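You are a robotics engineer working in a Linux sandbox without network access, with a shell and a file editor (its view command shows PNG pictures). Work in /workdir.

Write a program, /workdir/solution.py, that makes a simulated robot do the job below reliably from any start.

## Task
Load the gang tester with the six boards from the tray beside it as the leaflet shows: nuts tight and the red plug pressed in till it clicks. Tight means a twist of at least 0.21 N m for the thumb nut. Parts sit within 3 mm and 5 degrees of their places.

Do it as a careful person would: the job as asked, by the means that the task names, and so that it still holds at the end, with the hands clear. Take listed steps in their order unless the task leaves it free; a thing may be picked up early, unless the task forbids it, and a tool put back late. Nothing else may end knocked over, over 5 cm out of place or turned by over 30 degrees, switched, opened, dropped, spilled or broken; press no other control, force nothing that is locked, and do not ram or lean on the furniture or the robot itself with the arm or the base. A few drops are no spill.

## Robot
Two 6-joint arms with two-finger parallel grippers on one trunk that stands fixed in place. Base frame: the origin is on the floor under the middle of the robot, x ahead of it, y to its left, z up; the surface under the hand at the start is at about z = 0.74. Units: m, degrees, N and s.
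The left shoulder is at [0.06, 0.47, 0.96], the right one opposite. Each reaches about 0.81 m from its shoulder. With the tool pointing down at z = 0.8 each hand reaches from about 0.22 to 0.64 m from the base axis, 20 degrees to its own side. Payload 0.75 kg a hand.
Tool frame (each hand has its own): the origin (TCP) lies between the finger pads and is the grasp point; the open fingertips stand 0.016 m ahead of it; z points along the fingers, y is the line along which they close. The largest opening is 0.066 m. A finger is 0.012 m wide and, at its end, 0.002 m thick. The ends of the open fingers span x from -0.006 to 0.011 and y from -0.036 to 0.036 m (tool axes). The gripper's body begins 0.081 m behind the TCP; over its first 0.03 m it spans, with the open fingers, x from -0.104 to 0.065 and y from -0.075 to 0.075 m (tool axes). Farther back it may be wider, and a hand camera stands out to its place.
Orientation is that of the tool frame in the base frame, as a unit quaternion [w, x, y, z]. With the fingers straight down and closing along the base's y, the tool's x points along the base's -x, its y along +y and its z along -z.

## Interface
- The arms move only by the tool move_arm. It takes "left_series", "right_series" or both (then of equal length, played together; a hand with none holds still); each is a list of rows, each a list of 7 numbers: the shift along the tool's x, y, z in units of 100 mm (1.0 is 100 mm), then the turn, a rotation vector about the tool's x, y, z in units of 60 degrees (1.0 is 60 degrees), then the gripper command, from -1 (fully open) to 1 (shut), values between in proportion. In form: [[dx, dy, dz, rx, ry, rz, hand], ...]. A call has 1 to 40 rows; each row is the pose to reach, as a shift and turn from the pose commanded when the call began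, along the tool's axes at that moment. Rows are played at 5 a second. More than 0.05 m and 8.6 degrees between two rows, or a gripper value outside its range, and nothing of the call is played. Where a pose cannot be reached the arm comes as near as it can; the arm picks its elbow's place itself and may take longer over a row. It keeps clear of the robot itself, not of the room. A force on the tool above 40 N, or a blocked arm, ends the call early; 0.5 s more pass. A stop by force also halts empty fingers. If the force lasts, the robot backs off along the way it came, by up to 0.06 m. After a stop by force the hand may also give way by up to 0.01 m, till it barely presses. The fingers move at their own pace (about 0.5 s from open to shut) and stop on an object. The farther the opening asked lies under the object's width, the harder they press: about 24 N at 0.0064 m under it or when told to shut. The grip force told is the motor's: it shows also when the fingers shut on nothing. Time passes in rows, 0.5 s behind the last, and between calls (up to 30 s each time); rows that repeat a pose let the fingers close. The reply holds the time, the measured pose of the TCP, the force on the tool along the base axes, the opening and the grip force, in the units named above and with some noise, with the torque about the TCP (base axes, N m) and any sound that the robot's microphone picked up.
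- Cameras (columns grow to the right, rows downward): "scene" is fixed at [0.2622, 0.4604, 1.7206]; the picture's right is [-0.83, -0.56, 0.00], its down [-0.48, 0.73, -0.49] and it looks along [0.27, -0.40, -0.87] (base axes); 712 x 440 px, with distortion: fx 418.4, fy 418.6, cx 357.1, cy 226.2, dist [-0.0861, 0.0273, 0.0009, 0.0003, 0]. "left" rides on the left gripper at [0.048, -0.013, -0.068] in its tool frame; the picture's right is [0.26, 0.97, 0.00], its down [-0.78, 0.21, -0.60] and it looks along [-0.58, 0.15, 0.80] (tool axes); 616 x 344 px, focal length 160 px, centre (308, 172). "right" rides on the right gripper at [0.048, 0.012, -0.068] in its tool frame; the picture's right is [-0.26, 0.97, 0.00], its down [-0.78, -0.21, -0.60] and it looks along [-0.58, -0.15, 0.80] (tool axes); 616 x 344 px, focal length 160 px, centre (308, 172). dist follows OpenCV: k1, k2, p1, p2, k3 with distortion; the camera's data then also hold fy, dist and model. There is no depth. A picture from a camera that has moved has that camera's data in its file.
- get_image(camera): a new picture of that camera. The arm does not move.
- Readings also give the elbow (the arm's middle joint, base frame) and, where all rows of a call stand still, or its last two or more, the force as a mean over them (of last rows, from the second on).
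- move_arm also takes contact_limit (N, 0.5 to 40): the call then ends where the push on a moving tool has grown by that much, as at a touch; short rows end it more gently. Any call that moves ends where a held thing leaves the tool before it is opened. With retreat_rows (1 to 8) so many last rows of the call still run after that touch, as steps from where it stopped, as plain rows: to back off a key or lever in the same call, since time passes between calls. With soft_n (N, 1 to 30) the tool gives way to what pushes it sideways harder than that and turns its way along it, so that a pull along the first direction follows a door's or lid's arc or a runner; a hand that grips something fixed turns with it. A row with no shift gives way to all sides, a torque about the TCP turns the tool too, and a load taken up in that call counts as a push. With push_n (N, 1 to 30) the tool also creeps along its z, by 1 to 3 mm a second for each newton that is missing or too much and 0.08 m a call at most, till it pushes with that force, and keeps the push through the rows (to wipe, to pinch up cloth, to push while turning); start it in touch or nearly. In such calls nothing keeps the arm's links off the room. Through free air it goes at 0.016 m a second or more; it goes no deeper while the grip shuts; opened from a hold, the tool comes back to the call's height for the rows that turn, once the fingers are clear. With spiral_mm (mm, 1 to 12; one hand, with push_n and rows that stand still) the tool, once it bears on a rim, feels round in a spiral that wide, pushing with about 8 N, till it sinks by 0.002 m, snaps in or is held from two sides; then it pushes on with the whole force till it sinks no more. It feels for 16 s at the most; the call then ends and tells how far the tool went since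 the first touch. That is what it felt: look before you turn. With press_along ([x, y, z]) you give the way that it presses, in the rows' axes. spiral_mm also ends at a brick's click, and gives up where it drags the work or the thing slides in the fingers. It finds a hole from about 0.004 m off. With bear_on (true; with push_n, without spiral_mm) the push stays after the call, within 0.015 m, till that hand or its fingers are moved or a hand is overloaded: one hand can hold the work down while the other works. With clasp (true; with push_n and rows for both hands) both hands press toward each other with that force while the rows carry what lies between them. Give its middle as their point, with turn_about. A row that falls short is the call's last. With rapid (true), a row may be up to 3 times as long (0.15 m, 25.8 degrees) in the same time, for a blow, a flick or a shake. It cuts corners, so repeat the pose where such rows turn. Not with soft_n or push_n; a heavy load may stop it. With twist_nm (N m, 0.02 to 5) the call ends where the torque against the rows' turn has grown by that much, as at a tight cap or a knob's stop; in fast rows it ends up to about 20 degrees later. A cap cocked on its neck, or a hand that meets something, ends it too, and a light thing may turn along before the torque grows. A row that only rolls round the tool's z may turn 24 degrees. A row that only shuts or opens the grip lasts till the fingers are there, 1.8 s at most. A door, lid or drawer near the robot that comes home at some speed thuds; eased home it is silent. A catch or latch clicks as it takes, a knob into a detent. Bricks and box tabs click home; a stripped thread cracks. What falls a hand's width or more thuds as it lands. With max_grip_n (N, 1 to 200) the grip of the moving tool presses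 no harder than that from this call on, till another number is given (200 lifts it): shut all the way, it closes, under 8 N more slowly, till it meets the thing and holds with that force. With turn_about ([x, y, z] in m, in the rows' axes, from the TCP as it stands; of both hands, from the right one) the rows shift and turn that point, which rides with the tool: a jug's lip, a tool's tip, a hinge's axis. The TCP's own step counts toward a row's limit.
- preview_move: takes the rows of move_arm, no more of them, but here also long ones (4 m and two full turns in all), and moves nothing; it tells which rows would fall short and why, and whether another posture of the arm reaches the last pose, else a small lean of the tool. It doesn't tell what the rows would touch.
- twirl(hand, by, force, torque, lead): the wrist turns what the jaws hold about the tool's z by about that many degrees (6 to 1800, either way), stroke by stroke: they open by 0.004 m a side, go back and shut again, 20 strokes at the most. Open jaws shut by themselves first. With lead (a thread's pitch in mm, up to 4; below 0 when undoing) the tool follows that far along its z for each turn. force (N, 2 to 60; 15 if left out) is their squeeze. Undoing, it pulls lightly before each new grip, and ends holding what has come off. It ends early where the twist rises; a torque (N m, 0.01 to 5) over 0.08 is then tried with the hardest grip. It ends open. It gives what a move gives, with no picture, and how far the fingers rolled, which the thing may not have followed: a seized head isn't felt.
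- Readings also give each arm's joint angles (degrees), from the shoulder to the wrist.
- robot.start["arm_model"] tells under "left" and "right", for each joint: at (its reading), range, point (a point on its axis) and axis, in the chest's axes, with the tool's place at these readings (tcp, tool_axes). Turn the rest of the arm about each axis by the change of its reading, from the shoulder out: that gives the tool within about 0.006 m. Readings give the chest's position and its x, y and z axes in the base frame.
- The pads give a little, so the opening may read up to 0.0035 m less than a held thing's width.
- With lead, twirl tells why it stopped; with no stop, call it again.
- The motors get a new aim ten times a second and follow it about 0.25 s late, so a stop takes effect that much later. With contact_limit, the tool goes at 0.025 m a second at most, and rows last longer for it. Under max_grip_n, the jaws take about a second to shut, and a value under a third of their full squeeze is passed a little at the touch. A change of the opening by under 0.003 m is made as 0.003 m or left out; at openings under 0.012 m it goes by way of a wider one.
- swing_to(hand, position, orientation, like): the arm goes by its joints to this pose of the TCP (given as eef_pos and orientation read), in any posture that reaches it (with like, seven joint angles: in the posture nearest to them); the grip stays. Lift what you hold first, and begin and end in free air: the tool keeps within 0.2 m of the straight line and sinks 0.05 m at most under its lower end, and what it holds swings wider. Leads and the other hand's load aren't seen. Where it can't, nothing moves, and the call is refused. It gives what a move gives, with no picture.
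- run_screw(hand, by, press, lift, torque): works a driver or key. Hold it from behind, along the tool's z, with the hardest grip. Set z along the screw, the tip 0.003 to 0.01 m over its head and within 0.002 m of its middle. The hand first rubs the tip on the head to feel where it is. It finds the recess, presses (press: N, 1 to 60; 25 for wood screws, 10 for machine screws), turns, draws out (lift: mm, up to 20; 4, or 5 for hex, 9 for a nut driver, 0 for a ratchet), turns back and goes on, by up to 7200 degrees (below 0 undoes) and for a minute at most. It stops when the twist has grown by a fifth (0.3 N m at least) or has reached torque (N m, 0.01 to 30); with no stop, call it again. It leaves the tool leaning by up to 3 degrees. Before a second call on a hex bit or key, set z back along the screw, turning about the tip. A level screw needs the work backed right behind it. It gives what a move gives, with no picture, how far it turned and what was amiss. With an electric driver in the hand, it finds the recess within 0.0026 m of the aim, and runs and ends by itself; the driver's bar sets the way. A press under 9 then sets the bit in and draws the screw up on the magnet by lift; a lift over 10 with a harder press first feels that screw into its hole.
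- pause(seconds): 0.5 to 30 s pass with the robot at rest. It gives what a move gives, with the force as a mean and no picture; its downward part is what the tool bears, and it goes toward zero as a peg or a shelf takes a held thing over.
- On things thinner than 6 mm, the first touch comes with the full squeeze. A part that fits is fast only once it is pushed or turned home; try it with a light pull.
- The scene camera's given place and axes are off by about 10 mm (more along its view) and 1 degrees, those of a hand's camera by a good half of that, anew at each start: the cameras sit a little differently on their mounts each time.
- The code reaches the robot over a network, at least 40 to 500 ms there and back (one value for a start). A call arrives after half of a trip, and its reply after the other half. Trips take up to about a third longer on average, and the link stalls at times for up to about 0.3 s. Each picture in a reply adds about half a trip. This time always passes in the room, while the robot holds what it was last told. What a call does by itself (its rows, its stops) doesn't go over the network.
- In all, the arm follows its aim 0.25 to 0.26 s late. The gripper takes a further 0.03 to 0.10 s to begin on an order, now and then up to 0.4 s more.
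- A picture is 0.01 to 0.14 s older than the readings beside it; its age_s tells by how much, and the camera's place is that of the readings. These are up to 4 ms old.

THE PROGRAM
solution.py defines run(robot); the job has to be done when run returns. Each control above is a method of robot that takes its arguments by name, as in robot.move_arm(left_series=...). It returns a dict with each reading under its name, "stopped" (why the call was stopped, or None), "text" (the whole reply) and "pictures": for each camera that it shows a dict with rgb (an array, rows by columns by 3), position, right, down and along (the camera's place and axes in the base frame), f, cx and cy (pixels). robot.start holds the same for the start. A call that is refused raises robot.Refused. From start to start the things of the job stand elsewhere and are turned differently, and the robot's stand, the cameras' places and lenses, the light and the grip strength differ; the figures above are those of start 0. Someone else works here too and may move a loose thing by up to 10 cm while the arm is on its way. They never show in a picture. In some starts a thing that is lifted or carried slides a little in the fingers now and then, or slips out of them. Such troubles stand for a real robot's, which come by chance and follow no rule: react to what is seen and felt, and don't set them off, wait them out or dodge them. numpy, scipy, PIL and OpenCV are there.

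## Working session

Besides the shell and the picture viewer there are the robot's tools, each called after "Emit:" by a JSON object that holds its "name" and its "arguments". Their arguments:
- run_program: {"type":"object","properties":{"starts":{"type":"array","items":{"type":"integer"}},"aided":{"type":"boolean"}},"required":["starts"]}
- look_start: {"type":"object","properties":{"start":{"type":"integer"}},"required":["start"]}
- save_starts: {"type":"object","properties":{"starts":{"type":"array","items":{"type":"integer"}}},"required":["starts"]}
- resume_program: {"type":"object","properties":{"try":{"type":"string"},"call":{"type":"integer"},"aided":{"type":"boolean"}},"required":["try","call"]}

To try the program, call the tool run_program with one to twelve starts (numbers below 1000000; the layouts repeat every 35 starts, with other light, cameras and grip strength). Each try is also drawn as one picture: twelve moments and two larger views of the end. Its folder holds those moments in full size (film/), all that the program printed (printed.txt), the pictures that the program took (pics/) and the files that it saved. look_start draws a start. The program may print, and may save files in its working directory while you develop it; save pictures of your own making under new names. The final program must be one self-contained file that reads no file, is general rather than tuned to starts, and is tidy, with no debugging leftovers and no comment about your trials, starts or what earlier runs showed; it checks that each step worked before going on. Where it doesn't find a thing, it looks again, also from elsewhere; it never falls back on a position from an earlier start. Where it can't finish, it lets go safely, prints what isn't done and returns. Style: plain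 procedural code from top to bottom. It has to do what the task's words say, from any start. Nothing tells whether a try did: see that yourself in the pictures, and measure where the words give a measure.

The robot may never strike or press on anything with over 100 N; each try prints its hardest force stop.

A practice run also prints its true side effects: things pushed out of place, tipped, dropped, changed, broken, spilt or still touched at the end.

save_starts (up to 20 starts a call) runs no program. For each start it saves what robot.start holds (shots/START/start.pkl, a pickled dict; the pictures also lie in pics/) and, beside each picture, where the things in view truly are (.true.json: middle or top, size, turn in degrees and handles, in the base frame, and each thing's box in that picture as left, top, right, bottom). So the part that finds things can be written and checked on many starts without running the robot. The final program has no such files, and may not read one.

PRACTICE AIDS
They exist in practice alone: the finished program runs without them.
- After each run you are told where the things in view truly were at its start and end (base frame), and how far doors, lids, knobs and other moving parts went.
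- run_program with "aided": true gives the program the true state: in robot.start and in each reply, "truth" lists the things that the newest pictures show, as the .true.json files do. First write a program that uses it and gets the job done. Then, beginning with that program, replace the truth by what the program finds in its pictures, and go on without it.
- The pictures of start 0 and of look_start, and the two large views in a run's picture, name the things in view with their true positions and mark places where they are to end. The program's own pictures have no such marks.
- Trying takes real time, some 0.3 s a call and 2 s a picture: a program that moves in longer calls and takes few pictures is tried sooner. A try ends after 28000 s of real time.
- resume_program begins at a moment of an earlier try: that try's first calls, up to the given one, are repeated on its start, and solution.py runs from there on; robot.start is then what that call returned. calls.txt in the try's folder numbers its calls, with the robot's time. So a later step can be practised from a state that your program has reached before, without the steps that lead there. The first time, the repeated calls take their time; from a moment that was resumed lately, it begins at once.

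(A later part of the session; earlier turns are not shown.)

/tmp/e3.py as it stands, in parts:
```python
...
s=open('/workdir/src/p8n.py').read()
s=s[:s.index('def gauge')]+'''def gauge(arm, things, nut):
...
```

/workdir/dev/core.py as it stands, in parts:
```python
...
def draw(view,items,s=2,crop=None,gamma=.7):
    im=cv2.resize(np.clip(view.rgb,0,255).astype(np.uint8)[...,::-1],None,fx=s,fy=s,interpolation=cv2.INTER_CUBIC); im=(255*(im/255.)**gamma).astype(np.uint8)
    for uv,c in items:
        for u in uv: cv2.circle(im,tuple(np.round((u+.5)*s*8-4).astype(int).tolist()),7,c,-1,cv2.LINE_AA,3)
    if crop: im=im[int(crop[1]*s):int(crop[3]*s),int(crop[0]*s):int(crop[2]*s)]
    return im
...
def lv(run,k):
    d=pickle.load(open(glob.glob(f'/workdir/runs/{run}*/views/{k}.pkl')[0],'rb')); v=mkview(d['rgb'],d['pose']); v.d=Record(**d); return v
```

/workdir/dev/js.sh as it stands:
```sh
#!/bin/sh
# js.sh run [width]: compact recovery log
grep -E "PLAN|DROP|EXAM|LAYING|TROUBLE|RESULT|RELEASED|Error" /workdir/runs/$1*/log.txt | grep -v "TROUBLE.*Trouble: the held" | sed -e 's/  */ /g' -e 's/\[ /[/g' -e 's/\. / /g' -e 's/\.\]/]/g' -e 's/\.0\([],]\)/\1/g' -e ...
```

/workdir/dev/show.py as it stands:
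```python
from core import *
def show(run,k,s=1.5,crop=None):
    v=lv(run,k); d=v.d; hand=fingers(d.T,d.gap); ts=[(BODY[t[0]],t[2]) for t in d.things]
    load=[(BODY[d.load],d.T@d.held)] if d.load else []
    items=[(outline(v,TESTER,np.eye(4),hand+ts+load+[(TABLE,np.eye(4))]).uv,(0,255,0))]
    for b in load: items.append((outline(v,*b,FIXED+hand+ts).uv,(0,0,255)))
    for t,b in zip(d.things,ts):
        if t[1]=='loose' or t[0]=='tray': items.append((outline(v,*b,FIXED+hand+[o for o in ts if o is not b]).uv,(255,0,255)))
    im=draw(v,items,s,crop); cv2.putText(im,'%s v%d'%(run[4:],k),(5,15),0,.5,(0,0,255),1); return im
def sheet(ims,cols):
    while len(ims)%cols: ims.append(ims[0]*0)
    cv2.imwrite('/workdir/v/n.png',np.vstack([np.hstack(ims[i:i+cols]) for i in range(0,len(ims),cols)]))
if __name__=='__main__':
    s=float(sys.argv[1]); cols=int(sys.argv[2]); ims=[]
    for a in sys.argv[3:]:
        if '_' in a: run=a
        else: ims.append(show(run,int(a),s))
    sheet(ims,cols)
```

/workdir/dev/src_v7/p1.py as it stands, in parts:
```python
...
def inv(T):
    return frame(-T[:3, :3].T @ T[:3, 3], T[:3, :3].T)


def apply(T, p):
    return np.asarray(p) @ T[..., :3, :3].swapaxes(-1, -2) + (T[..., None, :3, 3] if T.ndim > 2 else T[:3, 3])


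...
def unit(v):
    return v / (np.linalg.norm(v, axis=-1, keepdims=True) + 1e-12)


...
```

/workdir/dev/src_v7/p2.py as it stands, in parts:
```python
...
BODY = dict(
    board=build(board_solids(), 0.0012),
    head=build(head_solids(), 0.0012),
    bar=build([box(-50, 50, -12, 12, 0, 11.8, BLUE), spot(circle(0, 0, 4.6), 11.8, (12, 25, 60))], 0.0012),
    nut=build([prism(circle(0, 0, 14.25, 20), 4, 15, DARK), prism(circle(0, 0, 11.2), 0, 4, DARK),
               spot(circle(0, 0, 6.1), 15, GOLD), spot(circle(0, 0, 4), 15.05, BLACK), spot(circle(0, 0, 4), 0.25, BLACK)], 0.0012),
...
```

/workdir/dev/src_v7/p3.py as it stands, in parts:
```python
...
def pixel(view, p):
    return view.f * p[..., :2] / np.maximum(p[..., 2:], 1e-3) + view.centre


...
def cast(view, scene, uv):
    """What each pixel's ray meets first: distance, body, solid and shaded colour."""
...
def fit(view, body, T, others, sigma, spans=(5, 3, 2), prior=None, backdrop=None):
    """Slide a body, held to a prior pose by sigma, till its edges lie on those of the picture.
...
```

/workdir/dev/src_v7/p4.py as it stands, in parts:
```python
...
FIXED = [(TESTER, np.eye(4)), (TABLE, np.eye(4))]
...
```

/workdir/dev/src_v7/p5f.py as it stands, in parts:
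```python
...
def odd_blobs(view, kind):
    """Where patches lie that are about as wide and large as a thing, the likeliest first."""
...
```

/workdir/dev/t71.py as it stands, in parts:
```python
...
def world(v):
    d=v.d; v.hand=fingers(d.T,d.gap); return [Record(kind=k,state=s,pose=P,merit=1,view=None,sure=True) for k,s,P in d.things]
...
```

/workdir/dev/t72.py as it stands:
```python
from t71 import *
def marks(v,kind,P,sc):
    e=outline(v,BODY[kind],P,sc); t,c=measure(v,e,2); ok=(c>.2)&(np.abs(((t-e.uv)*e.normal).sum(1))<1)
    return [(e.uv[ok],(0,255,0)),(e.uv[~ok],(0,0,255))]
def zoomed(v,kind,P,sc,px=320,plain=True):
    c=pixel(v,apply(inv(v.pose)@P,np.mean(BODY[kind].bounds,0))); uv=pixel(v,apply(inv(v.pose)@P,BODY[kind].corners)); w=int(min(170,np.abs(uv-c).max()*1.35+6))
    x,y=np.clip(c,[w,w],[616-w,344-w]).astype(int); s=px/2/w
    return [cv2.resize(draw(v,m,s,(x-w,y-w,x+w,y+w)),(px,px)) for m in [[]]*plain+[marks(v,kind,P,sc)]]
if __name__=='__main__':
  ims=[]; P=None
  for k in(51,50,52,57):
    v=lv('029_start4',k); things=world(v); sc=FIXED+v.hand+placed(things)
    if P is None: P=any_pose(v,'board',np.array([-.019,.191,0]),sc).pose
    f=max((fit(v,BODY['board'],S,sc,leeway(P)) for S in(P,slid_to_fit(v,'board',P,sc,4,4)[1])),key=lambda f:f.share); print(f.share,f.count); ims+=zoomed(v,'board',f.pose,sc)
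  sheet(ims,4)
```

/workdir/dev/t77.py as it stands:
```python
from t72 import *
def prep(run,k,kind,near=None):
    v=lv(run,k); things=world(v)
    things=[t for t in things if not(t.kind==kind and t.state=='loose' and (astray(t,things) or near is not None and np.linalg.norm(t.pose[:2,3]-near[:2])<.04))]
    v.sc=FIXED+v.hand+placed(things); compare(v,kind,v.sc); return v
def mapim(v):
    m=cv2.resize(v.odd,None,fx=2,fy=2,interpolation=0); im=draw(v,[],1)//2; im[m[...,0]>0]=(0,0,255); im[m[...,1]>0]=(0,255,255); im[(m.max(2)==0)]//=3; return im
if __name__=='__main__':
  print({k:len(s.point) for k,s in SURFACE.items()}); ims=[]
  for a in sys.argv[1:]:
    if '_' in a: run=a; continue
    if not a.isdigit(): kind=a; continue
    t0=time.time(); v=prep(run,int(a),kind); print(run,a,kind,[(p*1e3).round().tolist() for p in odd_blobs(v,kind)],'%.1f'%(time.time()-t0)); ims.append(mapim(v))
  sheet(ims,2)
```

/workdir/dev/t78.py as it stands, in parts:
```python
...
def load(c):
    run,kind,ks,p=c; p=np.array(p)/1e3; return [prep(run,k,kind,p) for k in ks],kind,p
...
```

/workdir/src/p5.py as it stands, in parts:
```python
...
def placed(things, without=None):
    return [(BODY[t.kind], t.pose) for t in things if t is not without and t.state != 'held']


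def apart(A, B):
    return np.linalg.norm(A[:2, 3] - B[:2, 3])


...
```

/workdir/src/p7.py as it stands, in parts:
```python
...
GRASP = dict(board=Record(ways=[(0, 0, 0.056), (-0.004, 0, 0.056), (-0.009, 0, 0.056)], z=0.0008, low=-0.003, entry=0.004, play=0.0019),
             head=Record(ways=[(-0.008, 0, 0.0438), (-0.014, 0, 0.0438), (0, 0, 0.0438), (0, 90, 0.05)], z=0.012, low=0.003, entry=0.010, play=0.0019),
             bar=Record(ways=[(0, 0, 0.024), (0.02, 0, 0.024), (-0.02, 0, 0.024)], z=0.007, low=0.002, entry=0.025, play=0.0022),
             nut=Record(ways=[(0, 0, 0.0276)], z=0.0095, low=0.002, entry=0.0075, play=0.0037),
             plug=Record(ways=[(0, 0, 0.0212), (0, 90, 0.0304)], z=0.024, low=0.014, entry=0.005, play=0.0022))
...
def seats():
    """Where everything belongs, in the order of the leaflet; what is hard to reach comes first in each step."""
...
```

View /workdir/v/n.png

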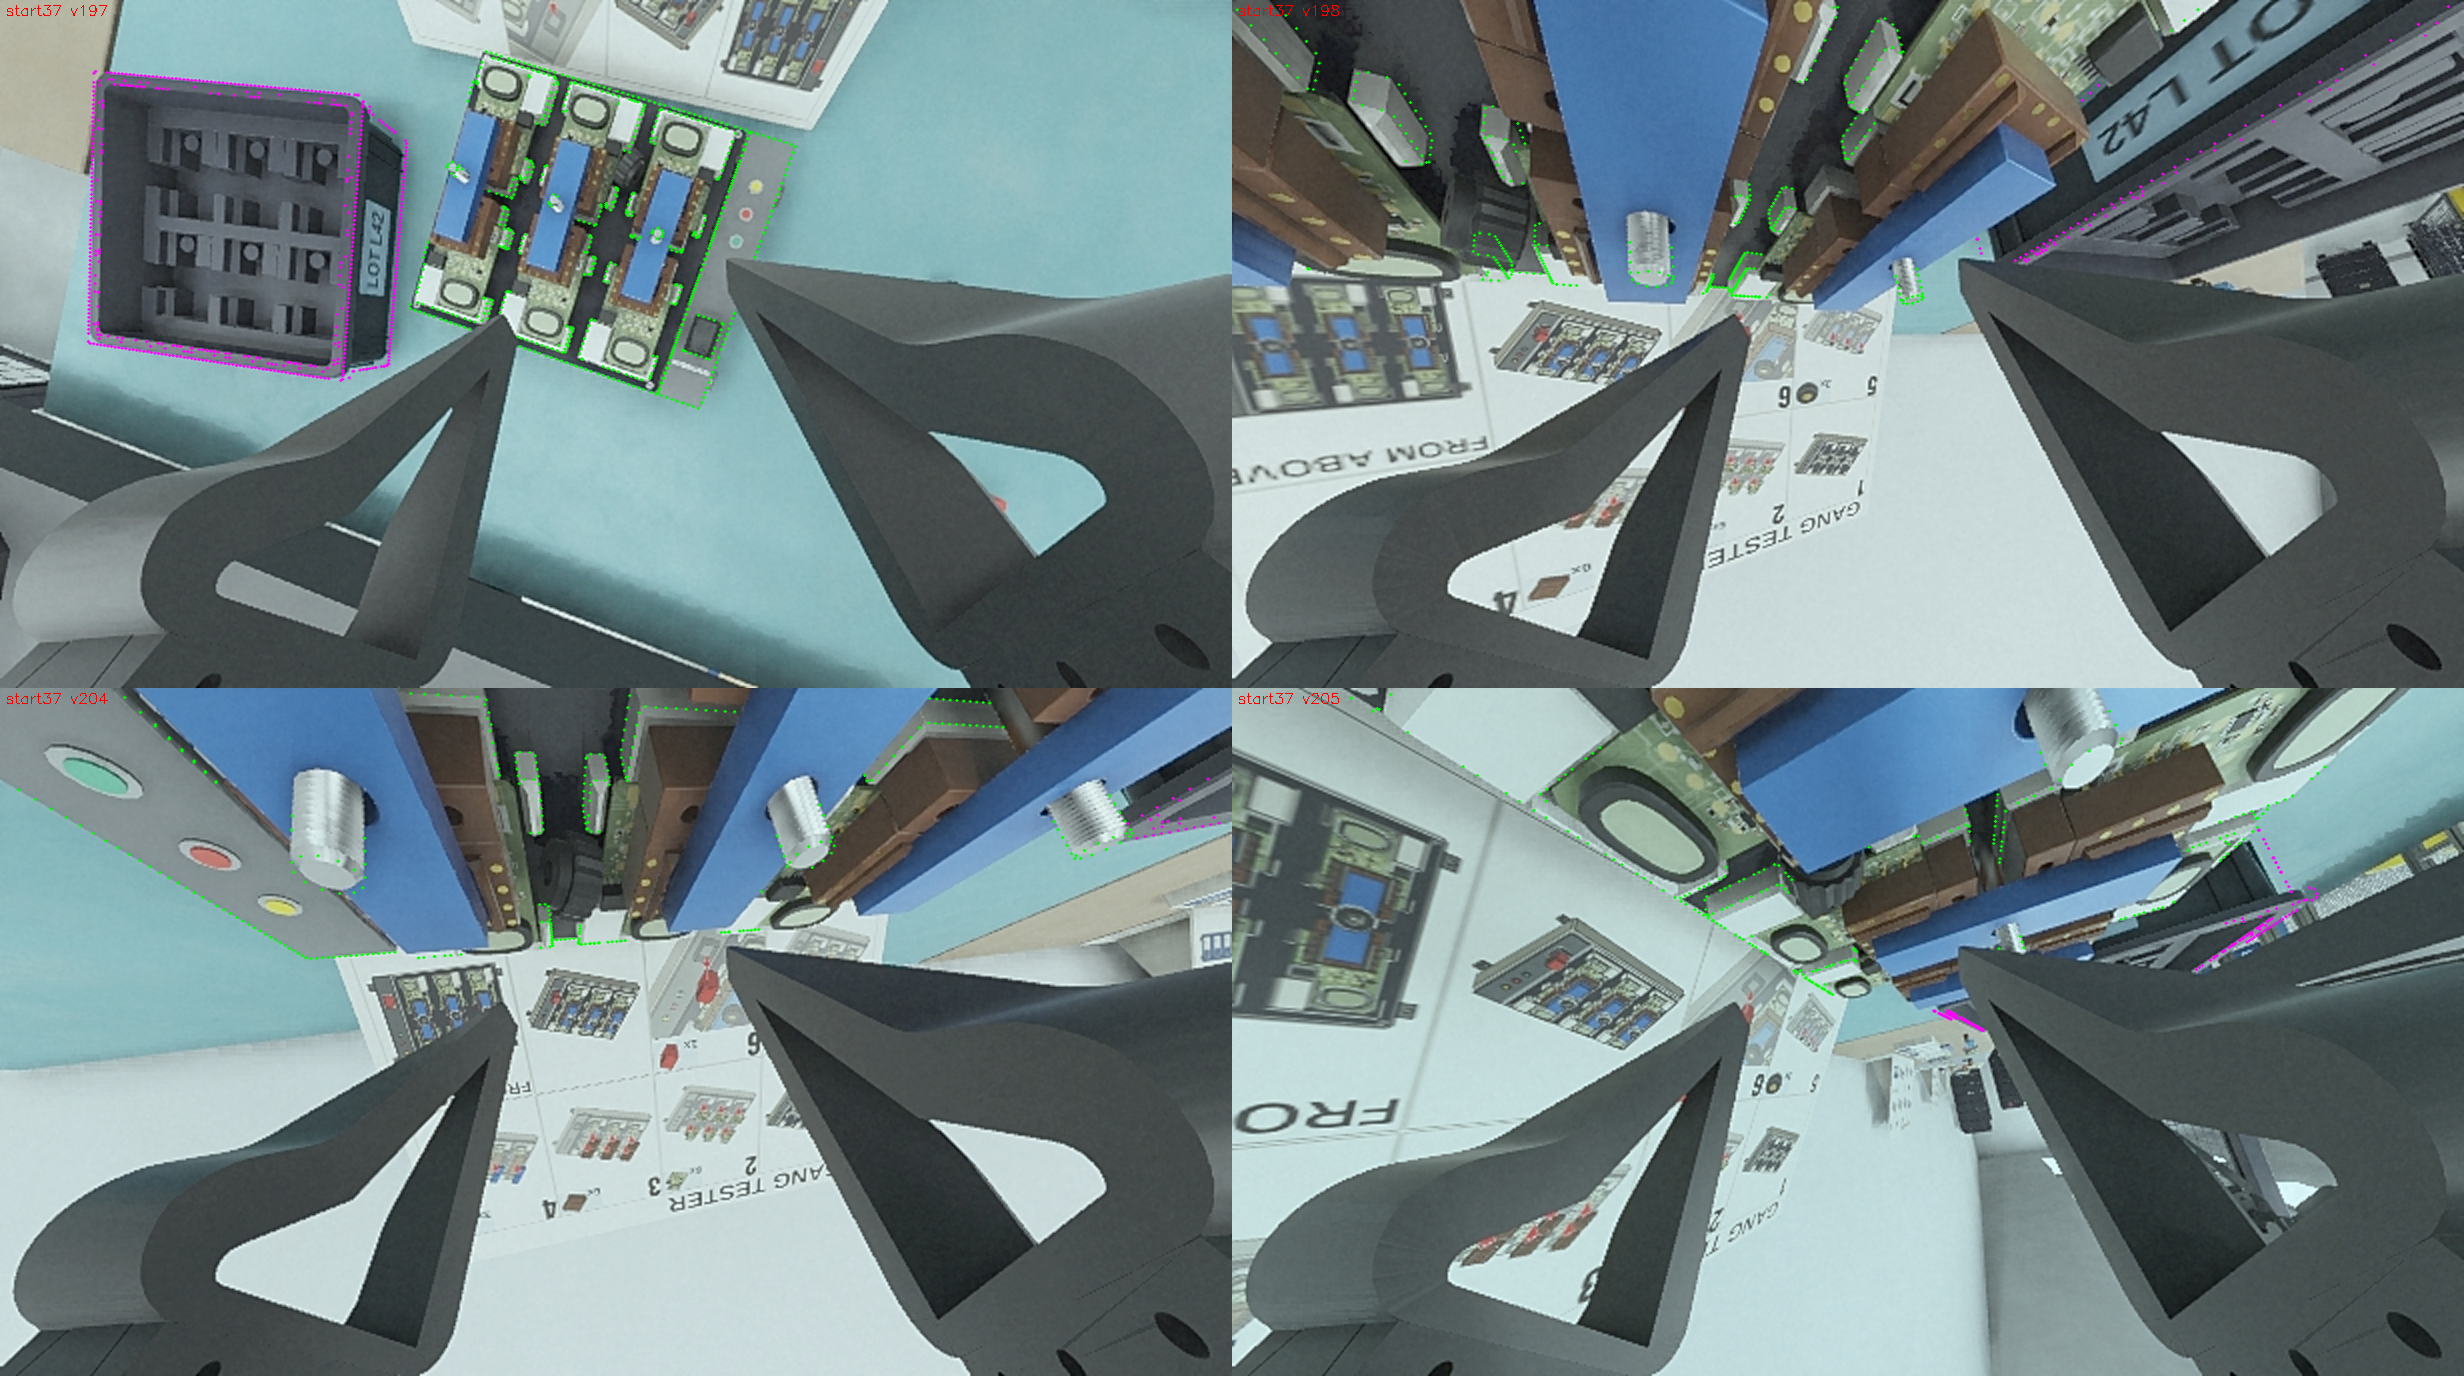

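```bash
cd /workdir/dev; cat t71.py | head -20; cat > t104.py <<'E'
from t72 import *
def top_layer(things):
    S=[t for t in things if t.state=='set']
    return [t for t in S if not any(o.pose[2,3]>t.pose[2,3]+.001 and apart(o.pose,t.pose)<.04 for o in S)]
out=[]
for run in sys.argv[1:]:
    ks=sorted(int(f.split('/')[-1][:-4]) for f in glob.glob(f'/workdir/runs/{run}/views/*.pkl'))
    for k in ks:
        v=lv(run,k)
        if v.d.load or (v.d.T[2,3]<.17 and k%4): continue
        th=world(v)
        for t in top_layer(th):
            f=fit(v,BODY[t.kind],t.pose,FIXED+v.hand+placed(th,t),[.001]*3+[1]*3,(3,2))
            out.append((run,k,t.kind,*(t.pose[:2,3]*1e3).round(),f.share,f.count,np.linalg.norm(v.pose[:3,3]-t.pose[:3,3]),unit(v.pose[:3,3]-t.pose[:3,3])[2]))
pickle.dump(out,open('t104_%s.pkl'%sys.argv[1],'wb'))
E
(timeout 550 python t104.py 035_start20 035_start22 033_start4 033_start9 035_start19 & timeout 550 python t104.py 035_start24 035_start37 033_start13 035_start21 035_start23; wait); ls t104*
```

```text
from core import *
from show import sheet
def tilt(T): return np.degrees(np.arccos(np.clip(T[2,2],-1,1)))
def world(v):
    d=v.d; v.hand=fingers(d.T,d.gap); return [Record(kind=k,state=s,pose=P,merit=1,view=None,sure=True) for k,s,P in d.things]
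def truth(v,kind,P):
    tr=v.d.truth; tr=tr['things'] if isinstance(tr,dict) else tr or []
    c=[(np.array(t['centre'])-[.5585,-.0298,.74],t) for t in tr if kind in t['name']]
    if not c: return ''
    m=apply(P,np.mean(BODY[kind].bounds,0)); p,t=min(c,key=lambda c:np.linalg.norm(c[0]-m)); return 'TRUE off %s t%d'%(((m-p)*1e3).round(),t['tilt'])
if __name__=='__main__':
  ims=[]
  for a in sys.argv[1:]:
    if '_' in a: run=a; continue
    if not a.isdigit(): kind=a; continue
    v=lv(run,int(a)); things=world(v); things=[t for t in things if not(t.kind==kind and t.state=='loose' and astray(t,things))] if kind=='board' else things
    sc=FIXED+v.hand+placed(things); t0=time.time(); items=[]
    for p in odd_blobs(v,kind,sc):
        f=any_pose(v,kind,p,sc); print(run,a,'blob',(p*1e3).round(),'%.2f/%d ev %.2f tilt %.0f'%(f.share,f.count,evidence(kind,f,sc),tilt(f.pose)),truth(v,kind,f.pose),'%.0fs'%(time.time()-t0),flush=True)
        items.append((outline(v,BODY[kind],f.pose,sc).uv,(0,0,255)))
t104.py
t104_035_start20.pkl
t104_035_start24.pkl
```

```bash
cd /workdir/dev; cat > t105.py <<'E'
import pickle,glob,numpy as np
out=sum((pickle.load(open(f,'rb')) for f in glob.glob('t104_*.pkl')),[])
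least=dict(board=200,head=180,bar=180,nut=70,plug=60)
for kind in least:
    o=[r for r in out if r[2]==kind and r[6]>=least[kind]*.6]
    for lo,hi in((0,.5),(.5,.7),(.7,1)):
        s=np.array([r[5] for r in o if lo<=r[8]<hi and not(r[0]=='035_start20' and kind=='head')])
        if len(s): print(kind,lo,len(s),np.percentile(s,[0,1,5,25,50]).round(2))
    for r in [r for r in o if r[5]<.5 and r[8]>.5][:14]: print('  ',r[0],r[1],r[3],r[4],'%.2f/%d d%.2f z%.2f'%r[5:])
E
python t105.py; ./js.sh 035_start20 130 | grep -n -A22 "DROP 1 bar" | head -60
```

```text
board 0 41 [0.18 0.26 0.4  0.75 0.85]
board 0.5 26 [0.58 0.6  0.66 0.82 0.87]
board 0.7 70 [0.75 0.77 0.8  0.86 0.94]
head 0 23 [0.25 0.27 0.32 0.48 0.72]
head 0.5 47 [0.58 0.62 0.68 0.83 0.9 ]
head 0.7 133 [0.65 0.7  0.74 0.83 0.89]
   035_start20 144 -33.0 -82.0 0.12/356 d0.10 z0.58
   035_start20 148 -33.0 -82.0 0.32/373 d0.13 z0.97
   035_start20 152 -33.0 -82.0 0.23/450 d0.10 z0.74
   035_start20 156 -33.0 -82.0 0.25/513 d0.13 z0.84
   035_start20 160 -33.0 -82.0 0.23/474 d0.14 z0.97
   035_start20 164 -33.0 -82.0 0.27/418 d0.12 z0.79
   035_start20 168 -33.0 -82.0 0.13/410 d0.11 z0.51
   035_start20 172 -33.0 -82.0 0.27/281 d0.14 z0.95
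   035_start20 176 -33.0 -82.0 0.33/162 d0.13 z0.69
   035_start20 188 -33.0 -82.0 0.18/396 d0.23 z0.65
   035_start20 200 -33.0 -82.0 0.24/413 d0.28 z0.98
   035_start20 212 -33.0 -82.0 0.19/338 d0.30 z0.50
bar 0 85 [0.58 0.73 0.84 0.94 0.96]
bar 0.5 131 [0.49 0.74 0.79 0.91 0.96]
bar 0.7 221 [0.58 0.76 0.82 0.94 0.96]
   035_start22 292 0.0 -82.0 0.49/203 d0.09 z0.61
nut 0 139 [0.45 0.48 0.54 0.66 0.76]
nut 0.5 159 [0.14 0.38 0.43 0.51 0.58]
nut 0.7 177 [0.56 0.62 0.7  0.82 0.9 ]
   035_start20 281 0.0 0.0 0.42/125 d0.44 z0.52
   035_start20 308 0.0 0.0 0.46/114 d0.44 z0.51
   035_start20 320 0.0 82.0 0.49/121 d0.41 z0.54
   035_start20 366 0.0 82.0 0.45/94 d0.36 z0.59
   035_start20 370 0.0 82.0 0.49/110 d0.40 z0.55
   035_start22 247 0.0 0.0 0.46/52 d0.38 z0.63
   035_start22 274 0.0 0.0 0.47/110 d0.39 z0.61
   035_start19 214 0.0 0.0 0.44/110 d0.44 z0.54
   035_start19 227 0.0 0.0 0.49/115 d0.35 z0.60
   035_start19 245 0.0 0.0 0.50/111 d0.48 z0.51
   035_start19 257 0.0 0.0 0.43/116 d0.48 z0.51
   035_start19 280 0.0 0.0 0.14/137 d0.05 z0.65
   035_start19 283 0.0 0.0 0.48/126 d0.45 z0.52
   035_start19 290 0.0 0.0 0.48/116 d0.45 z0.54
53:952 DROP 1 bar at [-2 1 132] tilt 0
54-975 EXAM v138 bar [24 -43 50] apart [0 39 39] array[14. -42. 62] tilt 90 0.68 0.65 TRUE [20.5 -41.2 58 ] y148 t90
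55-975 PLAN bar DRAG r c1.5 from [15 -48 62] by [-20 0 0]
56-1001 RESULT drag
57-1025 EXAM v144 bar [-2 -47 62] apart [60 48 81] array[7. -42. 60] tilt 90 0.74 0.70 TRUE [8.5 -42.2 58 ] y-88 t90
58-1025 PLAN bar DRAG r c1.6 from [7 -48 60] by [-20 0 0]
59-1054 RESULT drag
60-1074 EXAM v150 bar [-15 -48 60] apart [31 48 28] array[-7. -42. 60] tilt 91 0.79 0.67 TRUE [-7.5 -42.2 58 ] y86 t90
61-1074 PLAN bar DRAG r c1.8 from [-7 -36 60] by [-20 0 0]
62-1095 RESULT drag
63-1113 EXAM v156 bar [-33 -36 61] apart [36 70 36] array[-24. -42. 60] tilt 88 0.81 0.78 TRUE [-20.5 -42.2 58 ] y88 t90
64-1113 PLAN bar DRAG r c0.8 from [-24 -48 60] by [-20 0 0]
65-1136 RESULT drag
66-1160 EXAM v162 bar [-42 -48 63] apart [50 68 51] array[-32. -42. 61] tilt 89 0.80 0.87 TRUE [-32.5 -42.2 58 ] y-170 t90
67-1160 PLAN bar DRAG r c0.8 from [-32 -48 61] by [-20 0 0]
68-1183 RESULT drag
69-1208 EXAM v168 bar [-52 -47 62] apart [62 67 80] array[-47. -42. 59] tilt 90 0.87 0.74 TRUE [-47.5 -42.2 58 ] y93 t90
70-1208 PLAN bar DRAG r c0.8 from [-47 -48 59] by [-20 0 0]
71-1231 RESULT drag
72-1256 EXAM v174 bar [-67 -48 60] apart [61 67 80] array[-62. -42. 59] tilt 90 0.81 0.70 TRUE [-62.5 -42.2 58 ] y88 t90
73-1256 PLAN bar DRAG r c0.8 from [-62 -36 59] by [-120 0 0]
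74-1284 RESULT drag
75-1312 EXAM v180 bar [-182 -36 60] apart [59 71 130] array[-157. -41. 38] tilt 90 0.98 0.96 TRUE [-157.5 -41.2 38 ] y0 t90
--
98:1642 DROP 1 bar at [-193 60 74] tilt 19
99-1645 PLAN bar r c2.1 p3 flip from [-185 39 1 170] to [-210 -50 0 90]
100-1677 RELEASED bar 1.00/241 [-0.5 -0.3 0.2 0.3 0.1 -0.2] up 0.5 TRUE [-210.5 -50.2 6 ] y0 t0
101-1677 PLAN bar l c2.7 p-30 from [-210 -50 0 90] to [0 82 76 180]
102-1734 RELEASED bar 0.92/208 [0.7 -0.9 0.9 -0 -0.1 -0.1] up 1.0 TRUE [0.5 80.8 82 ] y90 t0
103-1734 RESULT installed bar
104-1734 PLAN bar r c4.4 p-15 flip from [102 -345 -1 -174] to [0 -82 76 180]
105-1777 RELEASED bar 0.84/193 [-0.1 0.8 0.7 -0.1 0.3 0.4] up 1.0 TRUE [0.5 -81.2 82 ] y-90 t0
106-1777 RESULT installed bar
107-1777 PLAN nut r c1.7 p-27 from [53 -292 1 116] to [0 0 96 -160]
108-1799 DROP 1 nut at [35 -108 128] tilt 4
109-1832 EXAM v256 nut [45 -183 2] apart [32 62 32] array[44. -159. 53] tilt 3 0.84 0.29 TRUE far
110-1832 PLAN nut r c2.0 p27 flip from [44 -159 46 7] to [0 0 96 20]
111-1872 RELEASED nut 0.93/130 [0.1 -0.1 0.1 0 -0 0.5] up 0.1 TRUE far
112-1872 RESULT installed nut
113-1872 PLAN nut r c2.7 p42 flip from [76 -412 -0 36] to [0 82 96 60]
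114-1903 DROP 1 nut at [-0 82 132] tilt 0
115-1924 EXAM v270 nut [-11 -57 74] apart [60 67 76] None TRUE far
116-1940 EXAM v273 nut [16 -53 52] apart [1 0 0] None TRUE far
117-1999 EXAM v280 nut [89 -616 -1] apart [63 65 78] None TRUE far
118-2059 EXAM v287 nut [-56 -88 77] apart [58 67 79] None TRUE far
119-2076 PLAN nut r c3.1 p42 flip from [135 -441 -2 25] to [0 82 96 60]
120-2118 RELEASED nut 0.96/132 [-0.3 -0.4 0.6 0 -0 0.6] up 0.6 TRUE far
```

```bash
cd /workdir/dev; cat > t106.py <<'E'
from t72 import *
out=[]
for run in sys.argv[1:]:
    ks=sorted(int(f.split('/')[-1][:-4]) for f in glob.glob(f'/workdir/runs/{run}/views/*.pkl'))
    for k in ks:
        d=pickle.load(open(f'/workdir/runs/{run}/views/{k}.pkl','rb'))
        if not d['load'] or d['load'] in('board','plug'): continue
        P=d['T']@d['held']; S=[s for kd,s in seats() if kd==d['load'] and apart(s,P)<.012]
        if not S or P[2,3]-S[0][2,3]<GRASP[d['load']].entry+.003: continue
        v=lv(run,k); th=world(v); below=dict(head='board',bar='head',nut='bar')[d['load']]
        for t in th:
            if t.state=='set' and t.kind==below and apart(t.pose,S[0])<.04:
                f=fit(v,BODY[t.kind],t.pose,FIXED+v.hand+placed(th,t)+[(BODY[d['load']],P)],[.001]*3+[1]*3,(3,2))
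                out.append((run,k,t.kind,*(t.pose[:2,3]*1e3).round(),f.share,f.count,P[2,3]-S[0][2,3]-GRASP[d['load']].entry,unit(v.pose[:3,3]-t.pose[:3,3])[2]))
pickle.dump(out,open('t106_%s.pkl'%sys.argv[1],'wb'))
E
(timeout 550 python t106.py $(cd ../runs; ls -d 035* 031* 030*) & timeout 550 python t106.py $(cd ../runs; ls -d 033* 032* 029*); wait)
cat > t107.py <<'E'
import pickle,glob,numpy as np
out=sum((pickle.load(open(f,'rb')) for f in glob.glob('t106_*.pkl')),[])
for kind in('board','head','bar'):
  for hi in(1,0):
    o=[r for r in out if r[2]==kind and (r[7]>.019)==hi]
    print(kind,'high' if hi else 'low',len(o),'share',np.percentile([r[5] for r in o],[0,1,5,25,50]).round(2),'count',np.percentile([r[6] for r in o],[0,5,25,50]).round())
    for r in [r for r in o if r[5]<.58 and r[6]>60][:10]: print('  ',r[0],r[1],r[3],r[4],'%.2f/%d h%.3f z%.2f'%r[5:])
E
python t107.py
```

```text
board high 96 share [0.   0.   0.   0.7  0.84] count [ 0.  0. 63. 92.]
board low 95 share [0.72 0.74 0.8  0.84 0.89] count [ 18.  63. 144. 170.]
head high 100 share [0.   0.   0.   0.   0.74] count [ 0.  0.  0. 60.]
   033_start4 218 33.0 -82.0 0.56/179 h0.029 z1.00
   035_start20 245 -33.0 -82.0 0.35/111 h0.030 z0.98
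head low 116 share [0.   0.   0.   0.   0.79] count [ 0.  0.  0. 77.]
   035_start20 246 -33.0 -82.0 0.40/115 h0.009 z0.98
bar high 39 share [0.86 0.88 0.92 0.96 0.98] count [ 77.  84.  94. 109.]
bar low 39 share [0.84 0.84 0.84 0.94 0.96] count [ 80.  86.  98. 118.]
```

```bash
cd /workdir/dev; grep -B3 "blobs nut \[\[" ../runs/035_start37/log.txt | grep -E "look|blobs" | head -24 | cut -c1-100; cat > t108.py <<'E'
from t77 import *
ims=[]
for a in sys.argv[1:]:
    if '_' in a: run=a; continue
    v=prep(run,int(a),'nut'); print(a,[(p*1e3).round().tolist() for p in odd_blobs(v,'nut')])
    c=pixel(v,apply(inv(v.pose),np.array([0,0,.06]))); x,y=np.clip(c,[90,90],[616-90,344-90]).astype(int)
    for im in(draw(v,[],1),mapim(v)): ims.append(cv2.resize(im[y-90:y+90,x-90:x+90],(480,480),interpolation=cv2.INTER_CUBIC))
sheet(ims,4)
E
python t108.py 035_start37 197 202 203 215
```

```text
1433.0   look 197 call 690 True [-0.2 -0.5 -0. ]
1433.0   blobs nut [[6.0, 60.0, 62.0]]
1468.5   look 202 call 705 True [ 0.3  0.3 -0.8]
1468.5   blobs nut [[5.0, 58.0, 60.0]]
1476.0   look 203 call 708 True [-0.3  0.6 -0.5]
1476.0   blobs nut [[55.0, -31.0, 64.0]]
1550.2   look 215 call 746 True [-0.3  0.1 -0.7]
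1550.2   blobs nut [[4.0, 57.0, 61.0]]
1573.6   look 219 call 758 True [-0.   0.  -0.4]
1573.6   blobs nut [[54.0, -30.0, 65.0]]
1602.3   look 223 call 770 True [0.  0.  0.1]
1602.3   blobs nut [[54.0, -31.0, 64.0]]
1675.8   look 237 call 814 True [ 0.1 -0.4 -0.7]
1675.8   blobs nut [[6.0, -20.0, 65.0], [5.0, 64.0, 64.0]]
1725.1   look 245 call 838 True [ 0.2  0.5 -0.2]
1725.1   blobs nut [[4.0, 59.0, 60.0]]
1732.8   look 246 call 841 True [ 0.5 -0.2 -0.5]
1732.8   blobs nut [[54.0, -30.0, 64.0]]
1772.8   look 251 call 858 True [-0.1  0.1 -0.6]
1772.8   blobs nut [[6.0, 22.0, 62.0]]
1853.8   look 262 call 899 True [ 0.7 -0.3 -0. ]
1853.8   blobs nut [[-4.0, 68.0, 62.0], [73.0, -143.0, 55.0]]
1925.1   look 269 call 925 True [ 0.2 -0.1  0.2]
1925.1   blobs nut [[6.0, -21.0, 65.0]]
197 [[5.0, 60.0, 61.0]]
202 [[5.0, 58.0, 60.0]]
203 [[55.0, -31.0, 64.0]]
215 [[4.0, 57.0, 61.0]]
```

View /workdir/v/n.png

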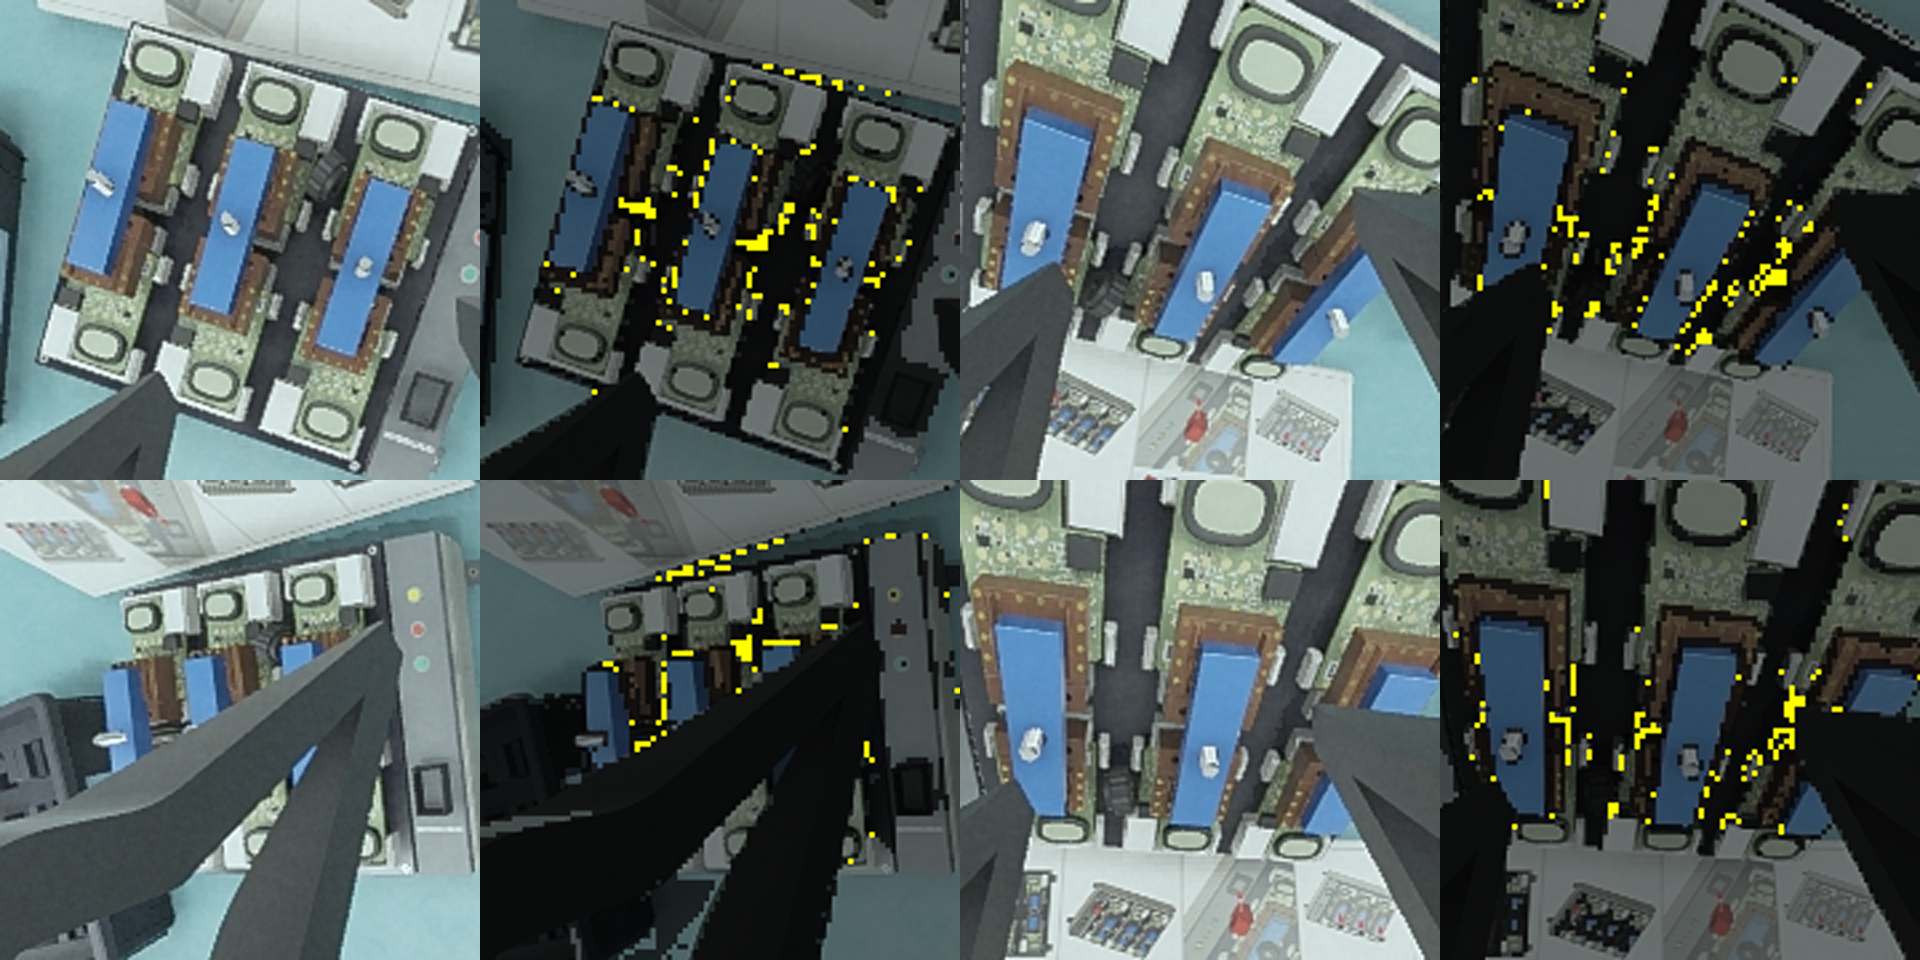

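```bash
cd /workdir/dev; cat > t109.py <<'E'
from t72 import *
for run in [os.path.basename(d) for d in sorted(glob.glob('/workdir/runs/03[35]*'))]:
  for name in('right','left'):
    ks=sorted(int(f.split('/')[-1][:-4]) for f in glob.glob(f'/workdir/runs/{run}/views/*.pkl')); N=[];P=[];c=0
    for k in ks[::-1]:
        v=lv(run,k)
        if v.d.load or v.d.name!=name: continue
        th=world(v)
        if not any(t.kind=='nut' for t in th): continue
        sc=FIXED+v.hand+placed(th); rgb=cv2.pyrDown(v.rgb); uv=2*np.indices(rgb.shape[1::-1]).T.reshape(-1,2)
        depth,owner,solid,col=(a.reshape(*rgb.shape[:2],*a.shape[1:]) for a in cast(v,sc,uv))
        er=lambda m:cv2.erode(m.astype(np.uint8),np.ones((3,3)))>0
        P.append(rgb[er((owner==0)&(solid==0))]); N.append(rgb[er(np.isin(owner,[i for i,(b,_) in enumerate(sc) if b is BODY['nut']])&(solid==0))]); c+=1
        if c>11: break
    N,P=np.vstack(N),np.vstack(P); f=lambda X:(np.median(X,0).round(),np.percentile(X[:,2]/X[:,1],[10,50,90]).round(2)) if len(X) else None
    print(run,name[0],'nut',len(N),f(N),'plate',f(P))
E
timeout 500 python t109.py | sed 's/array//g'
```

```text
033_start12 r nut 4056 (([35., 41., 41.], dtype=float32), ([0.99, 1.01, 1.05])) plate (([21., 26., 31.], dtype=float32), ([1.  , 1.09, 1.24]))
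033_start12 l nut 9688 (([52., 58., 60.], dtype=float32), ([0.93, 0.96, 1.03])) plate (([56., 63., 64.], dtype=float32), ([0.96, 1.01, 1.09]))
033_start13 r nut 4052 (([33., 40., 40.], dtype=float32), ([0.98, 1.  , 1.04])) plate (([23., 28., 33.], dtype=float32), ([1.  , 1.07, 1.23]))
033_start13 l nut 14504 (([46., 54., 54.], dtype=float32), ([0.93, 0.96, 1.02])) plate (([54., 61., 62.], dtype=float32), ([0.96, 1.01, 1.11]))
033_start14 r nut 2386 (([26., 33., 33.], dtype=float32), ([0.97, 1.  , 1.03])) plate (([24., 30., 34.], dtype=float32), ([1.01, 1.08, 1.22]))
033_start14 l nut 12795 (([46., 51., 53.], dtype=float32), ([0.96, 0.99, 1.05])) plate (([54., 60., 61.], dtype=float32), ([0.98, 1.03, 1.09]))
033_start17 r nut 2690 (([27., 33., 34.], dtype=float32), ([1.  , 1.02, 1.05])) plate (([21., 26., 29.], dtype=float32), ([1.02, 1.08, 1.23]))
033_start17 l nut 13312 (([44., 48., 48.], dtype=float32), ([0.95, 0.98, 1.03])) plate (([51., 56., 57.], dtype=float32), ([0.97, 1.  , 1.09]))
033_start4 r nut 2620 (([30., 37., 37.], dtype=float32), ([0.97, 0.99, 1.02])) plate (([26., 31., 33.], dtype=float32), ([0.97, 1.04, 1.18]))
033_start4 l nut 15896 (([42., 49., 49.], dtype=float32), ([0.94, 0.99, 1.04])) plate (([51., 58., 60.], dtype=float32), ([0.96, 1.01, 1.12]))
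033_start9 r nut 2910 (([30., 35., 35.], dtype=float32), ([0.97, 1.  , 1.05])) plate (([29., 34., 37.], dtype=float32), ([0.98, 1.06, 1.19]))
033_start9 l nut 15226 (([51., 55., 56.], dtype=float32), ([0.97, 0.99, 1.06])) plate (([55., 58., 60.], dtype=float32), ([0.99, 1.02, 1.1 ]))
035_start18 r nut 1827 (([58., 63., 64.], dtype=float32), ([1.01, 1.02, 1.05])) plate (([31., 40., 46.], dtype=float32), ([0.96, 1.11, 1.2 ]))
035_start18 l nut 2124 (([39., 46., 47.], dtype=float32), ([1.02, 1.04, 1.06])) plate (([38., 44., 49.], dtype=float32), ([1.05, 1.1 , 1.19]))
035_start19 r nut 2770 (([36., 40., 40.], dtype=float32), ([0.85, 0.99, 1.08])) plate (([32., 37., 38.], dtype=float32), ([0.97, 1.05, 1.14]))
035_start19 l nut 1351 (([23., 28., 28.], dtype=float32), ([0.96, 1.  , 1.04])) plate (([29., 33., 34.], dtype=float32), ([0.98, 1.09, 1.21]))
035_start20 r nut 2151 (([62., 65., 64.], dtype=float32), ([0.91, 1.  , 1.04])) plate (([38., 43., 45.], dtype=float32), ([0.81, 1.05, 1.14]))
035_start20 l nut 5201 (([35., 42., 43.], dtype=float32), ([0.95, 1.  , 1.1 ])) plate (([38., 45., 48.], dtype=float32), ([1.01, 1.08, 1.15]))
035_start21 r nut 7350 (([38., 43., 42.], dtype=float32), ([0.86, 0.99, 1.02])) plate (([34., 39., 41.], dtype=float32), ([0.99, 1.04, 1.16]))
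035_start21 l nut 766 (([78., 85., 77.], dtype=float32), ([0.85, 1.  , 1.04])) plate (([37., 42., 46.], dtype=float32), ([1.05, 1.09, 1.16]))
035_start22 r nut 1294 (([37., 42., 40.], dtype=float32), ([0.85, 0.99, 1.03])) plate (([38., 44., 48.], dtype=float32), ([1.01, 1.08, 1.18]))
035_start22 l nut 579 (([54., 61., 61.], dtype=float32), ([0.98, 1.01, 1.06])) plate (([38., 43., 48.], dtype=float32), ([1.06, 1.1 , 1.16]))
035_start23 r nut 1096 (([41., 45., 46.], dtype=float32), ([1.  , 1.02, 1.05])) plate (([33., 37., 43.], dtype=float32), ([1.05, 1.13, 1.23]))
035_start23 l nut 810 (([47., 54., 55.], dtype=float32), ([1.  , 1.03, 1.05])) plate (([44., 51., 57.], dtype=float32), ([1.06, 1.11, 1.23]))
035_start24 r nut 6786 (([40., 45., 45.], dtype=float32), ([0.97, 0.99, 1.05])) plate (([40., 44., 46.], dtype=float32), ([0.98, 1.06, 1.13]))
035_start24 l nut 4834 (([34., 38., 37.], dtype=float32), ([0.95, 0.99, 1.03])) plate (([39., 43., 45.], dtype=float32), ([1.  , 1.06, 1.13]))
035_start37 r nut 1491 (([34., 40., 40.], dtype=float32), ([0.83, 1.  , 1.03])) plate (([35., 39., 43.], dtype=float32), ([1.01, 1.09, 1.16]))
035_start37 l nut 1635 (([37., 42., 43.], dtype=float32), ([0.97, 1.  , 1.04])) plate (([38., 43., 46.], dtype=float32), ([1.02, 1.07, 1.13]))
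```

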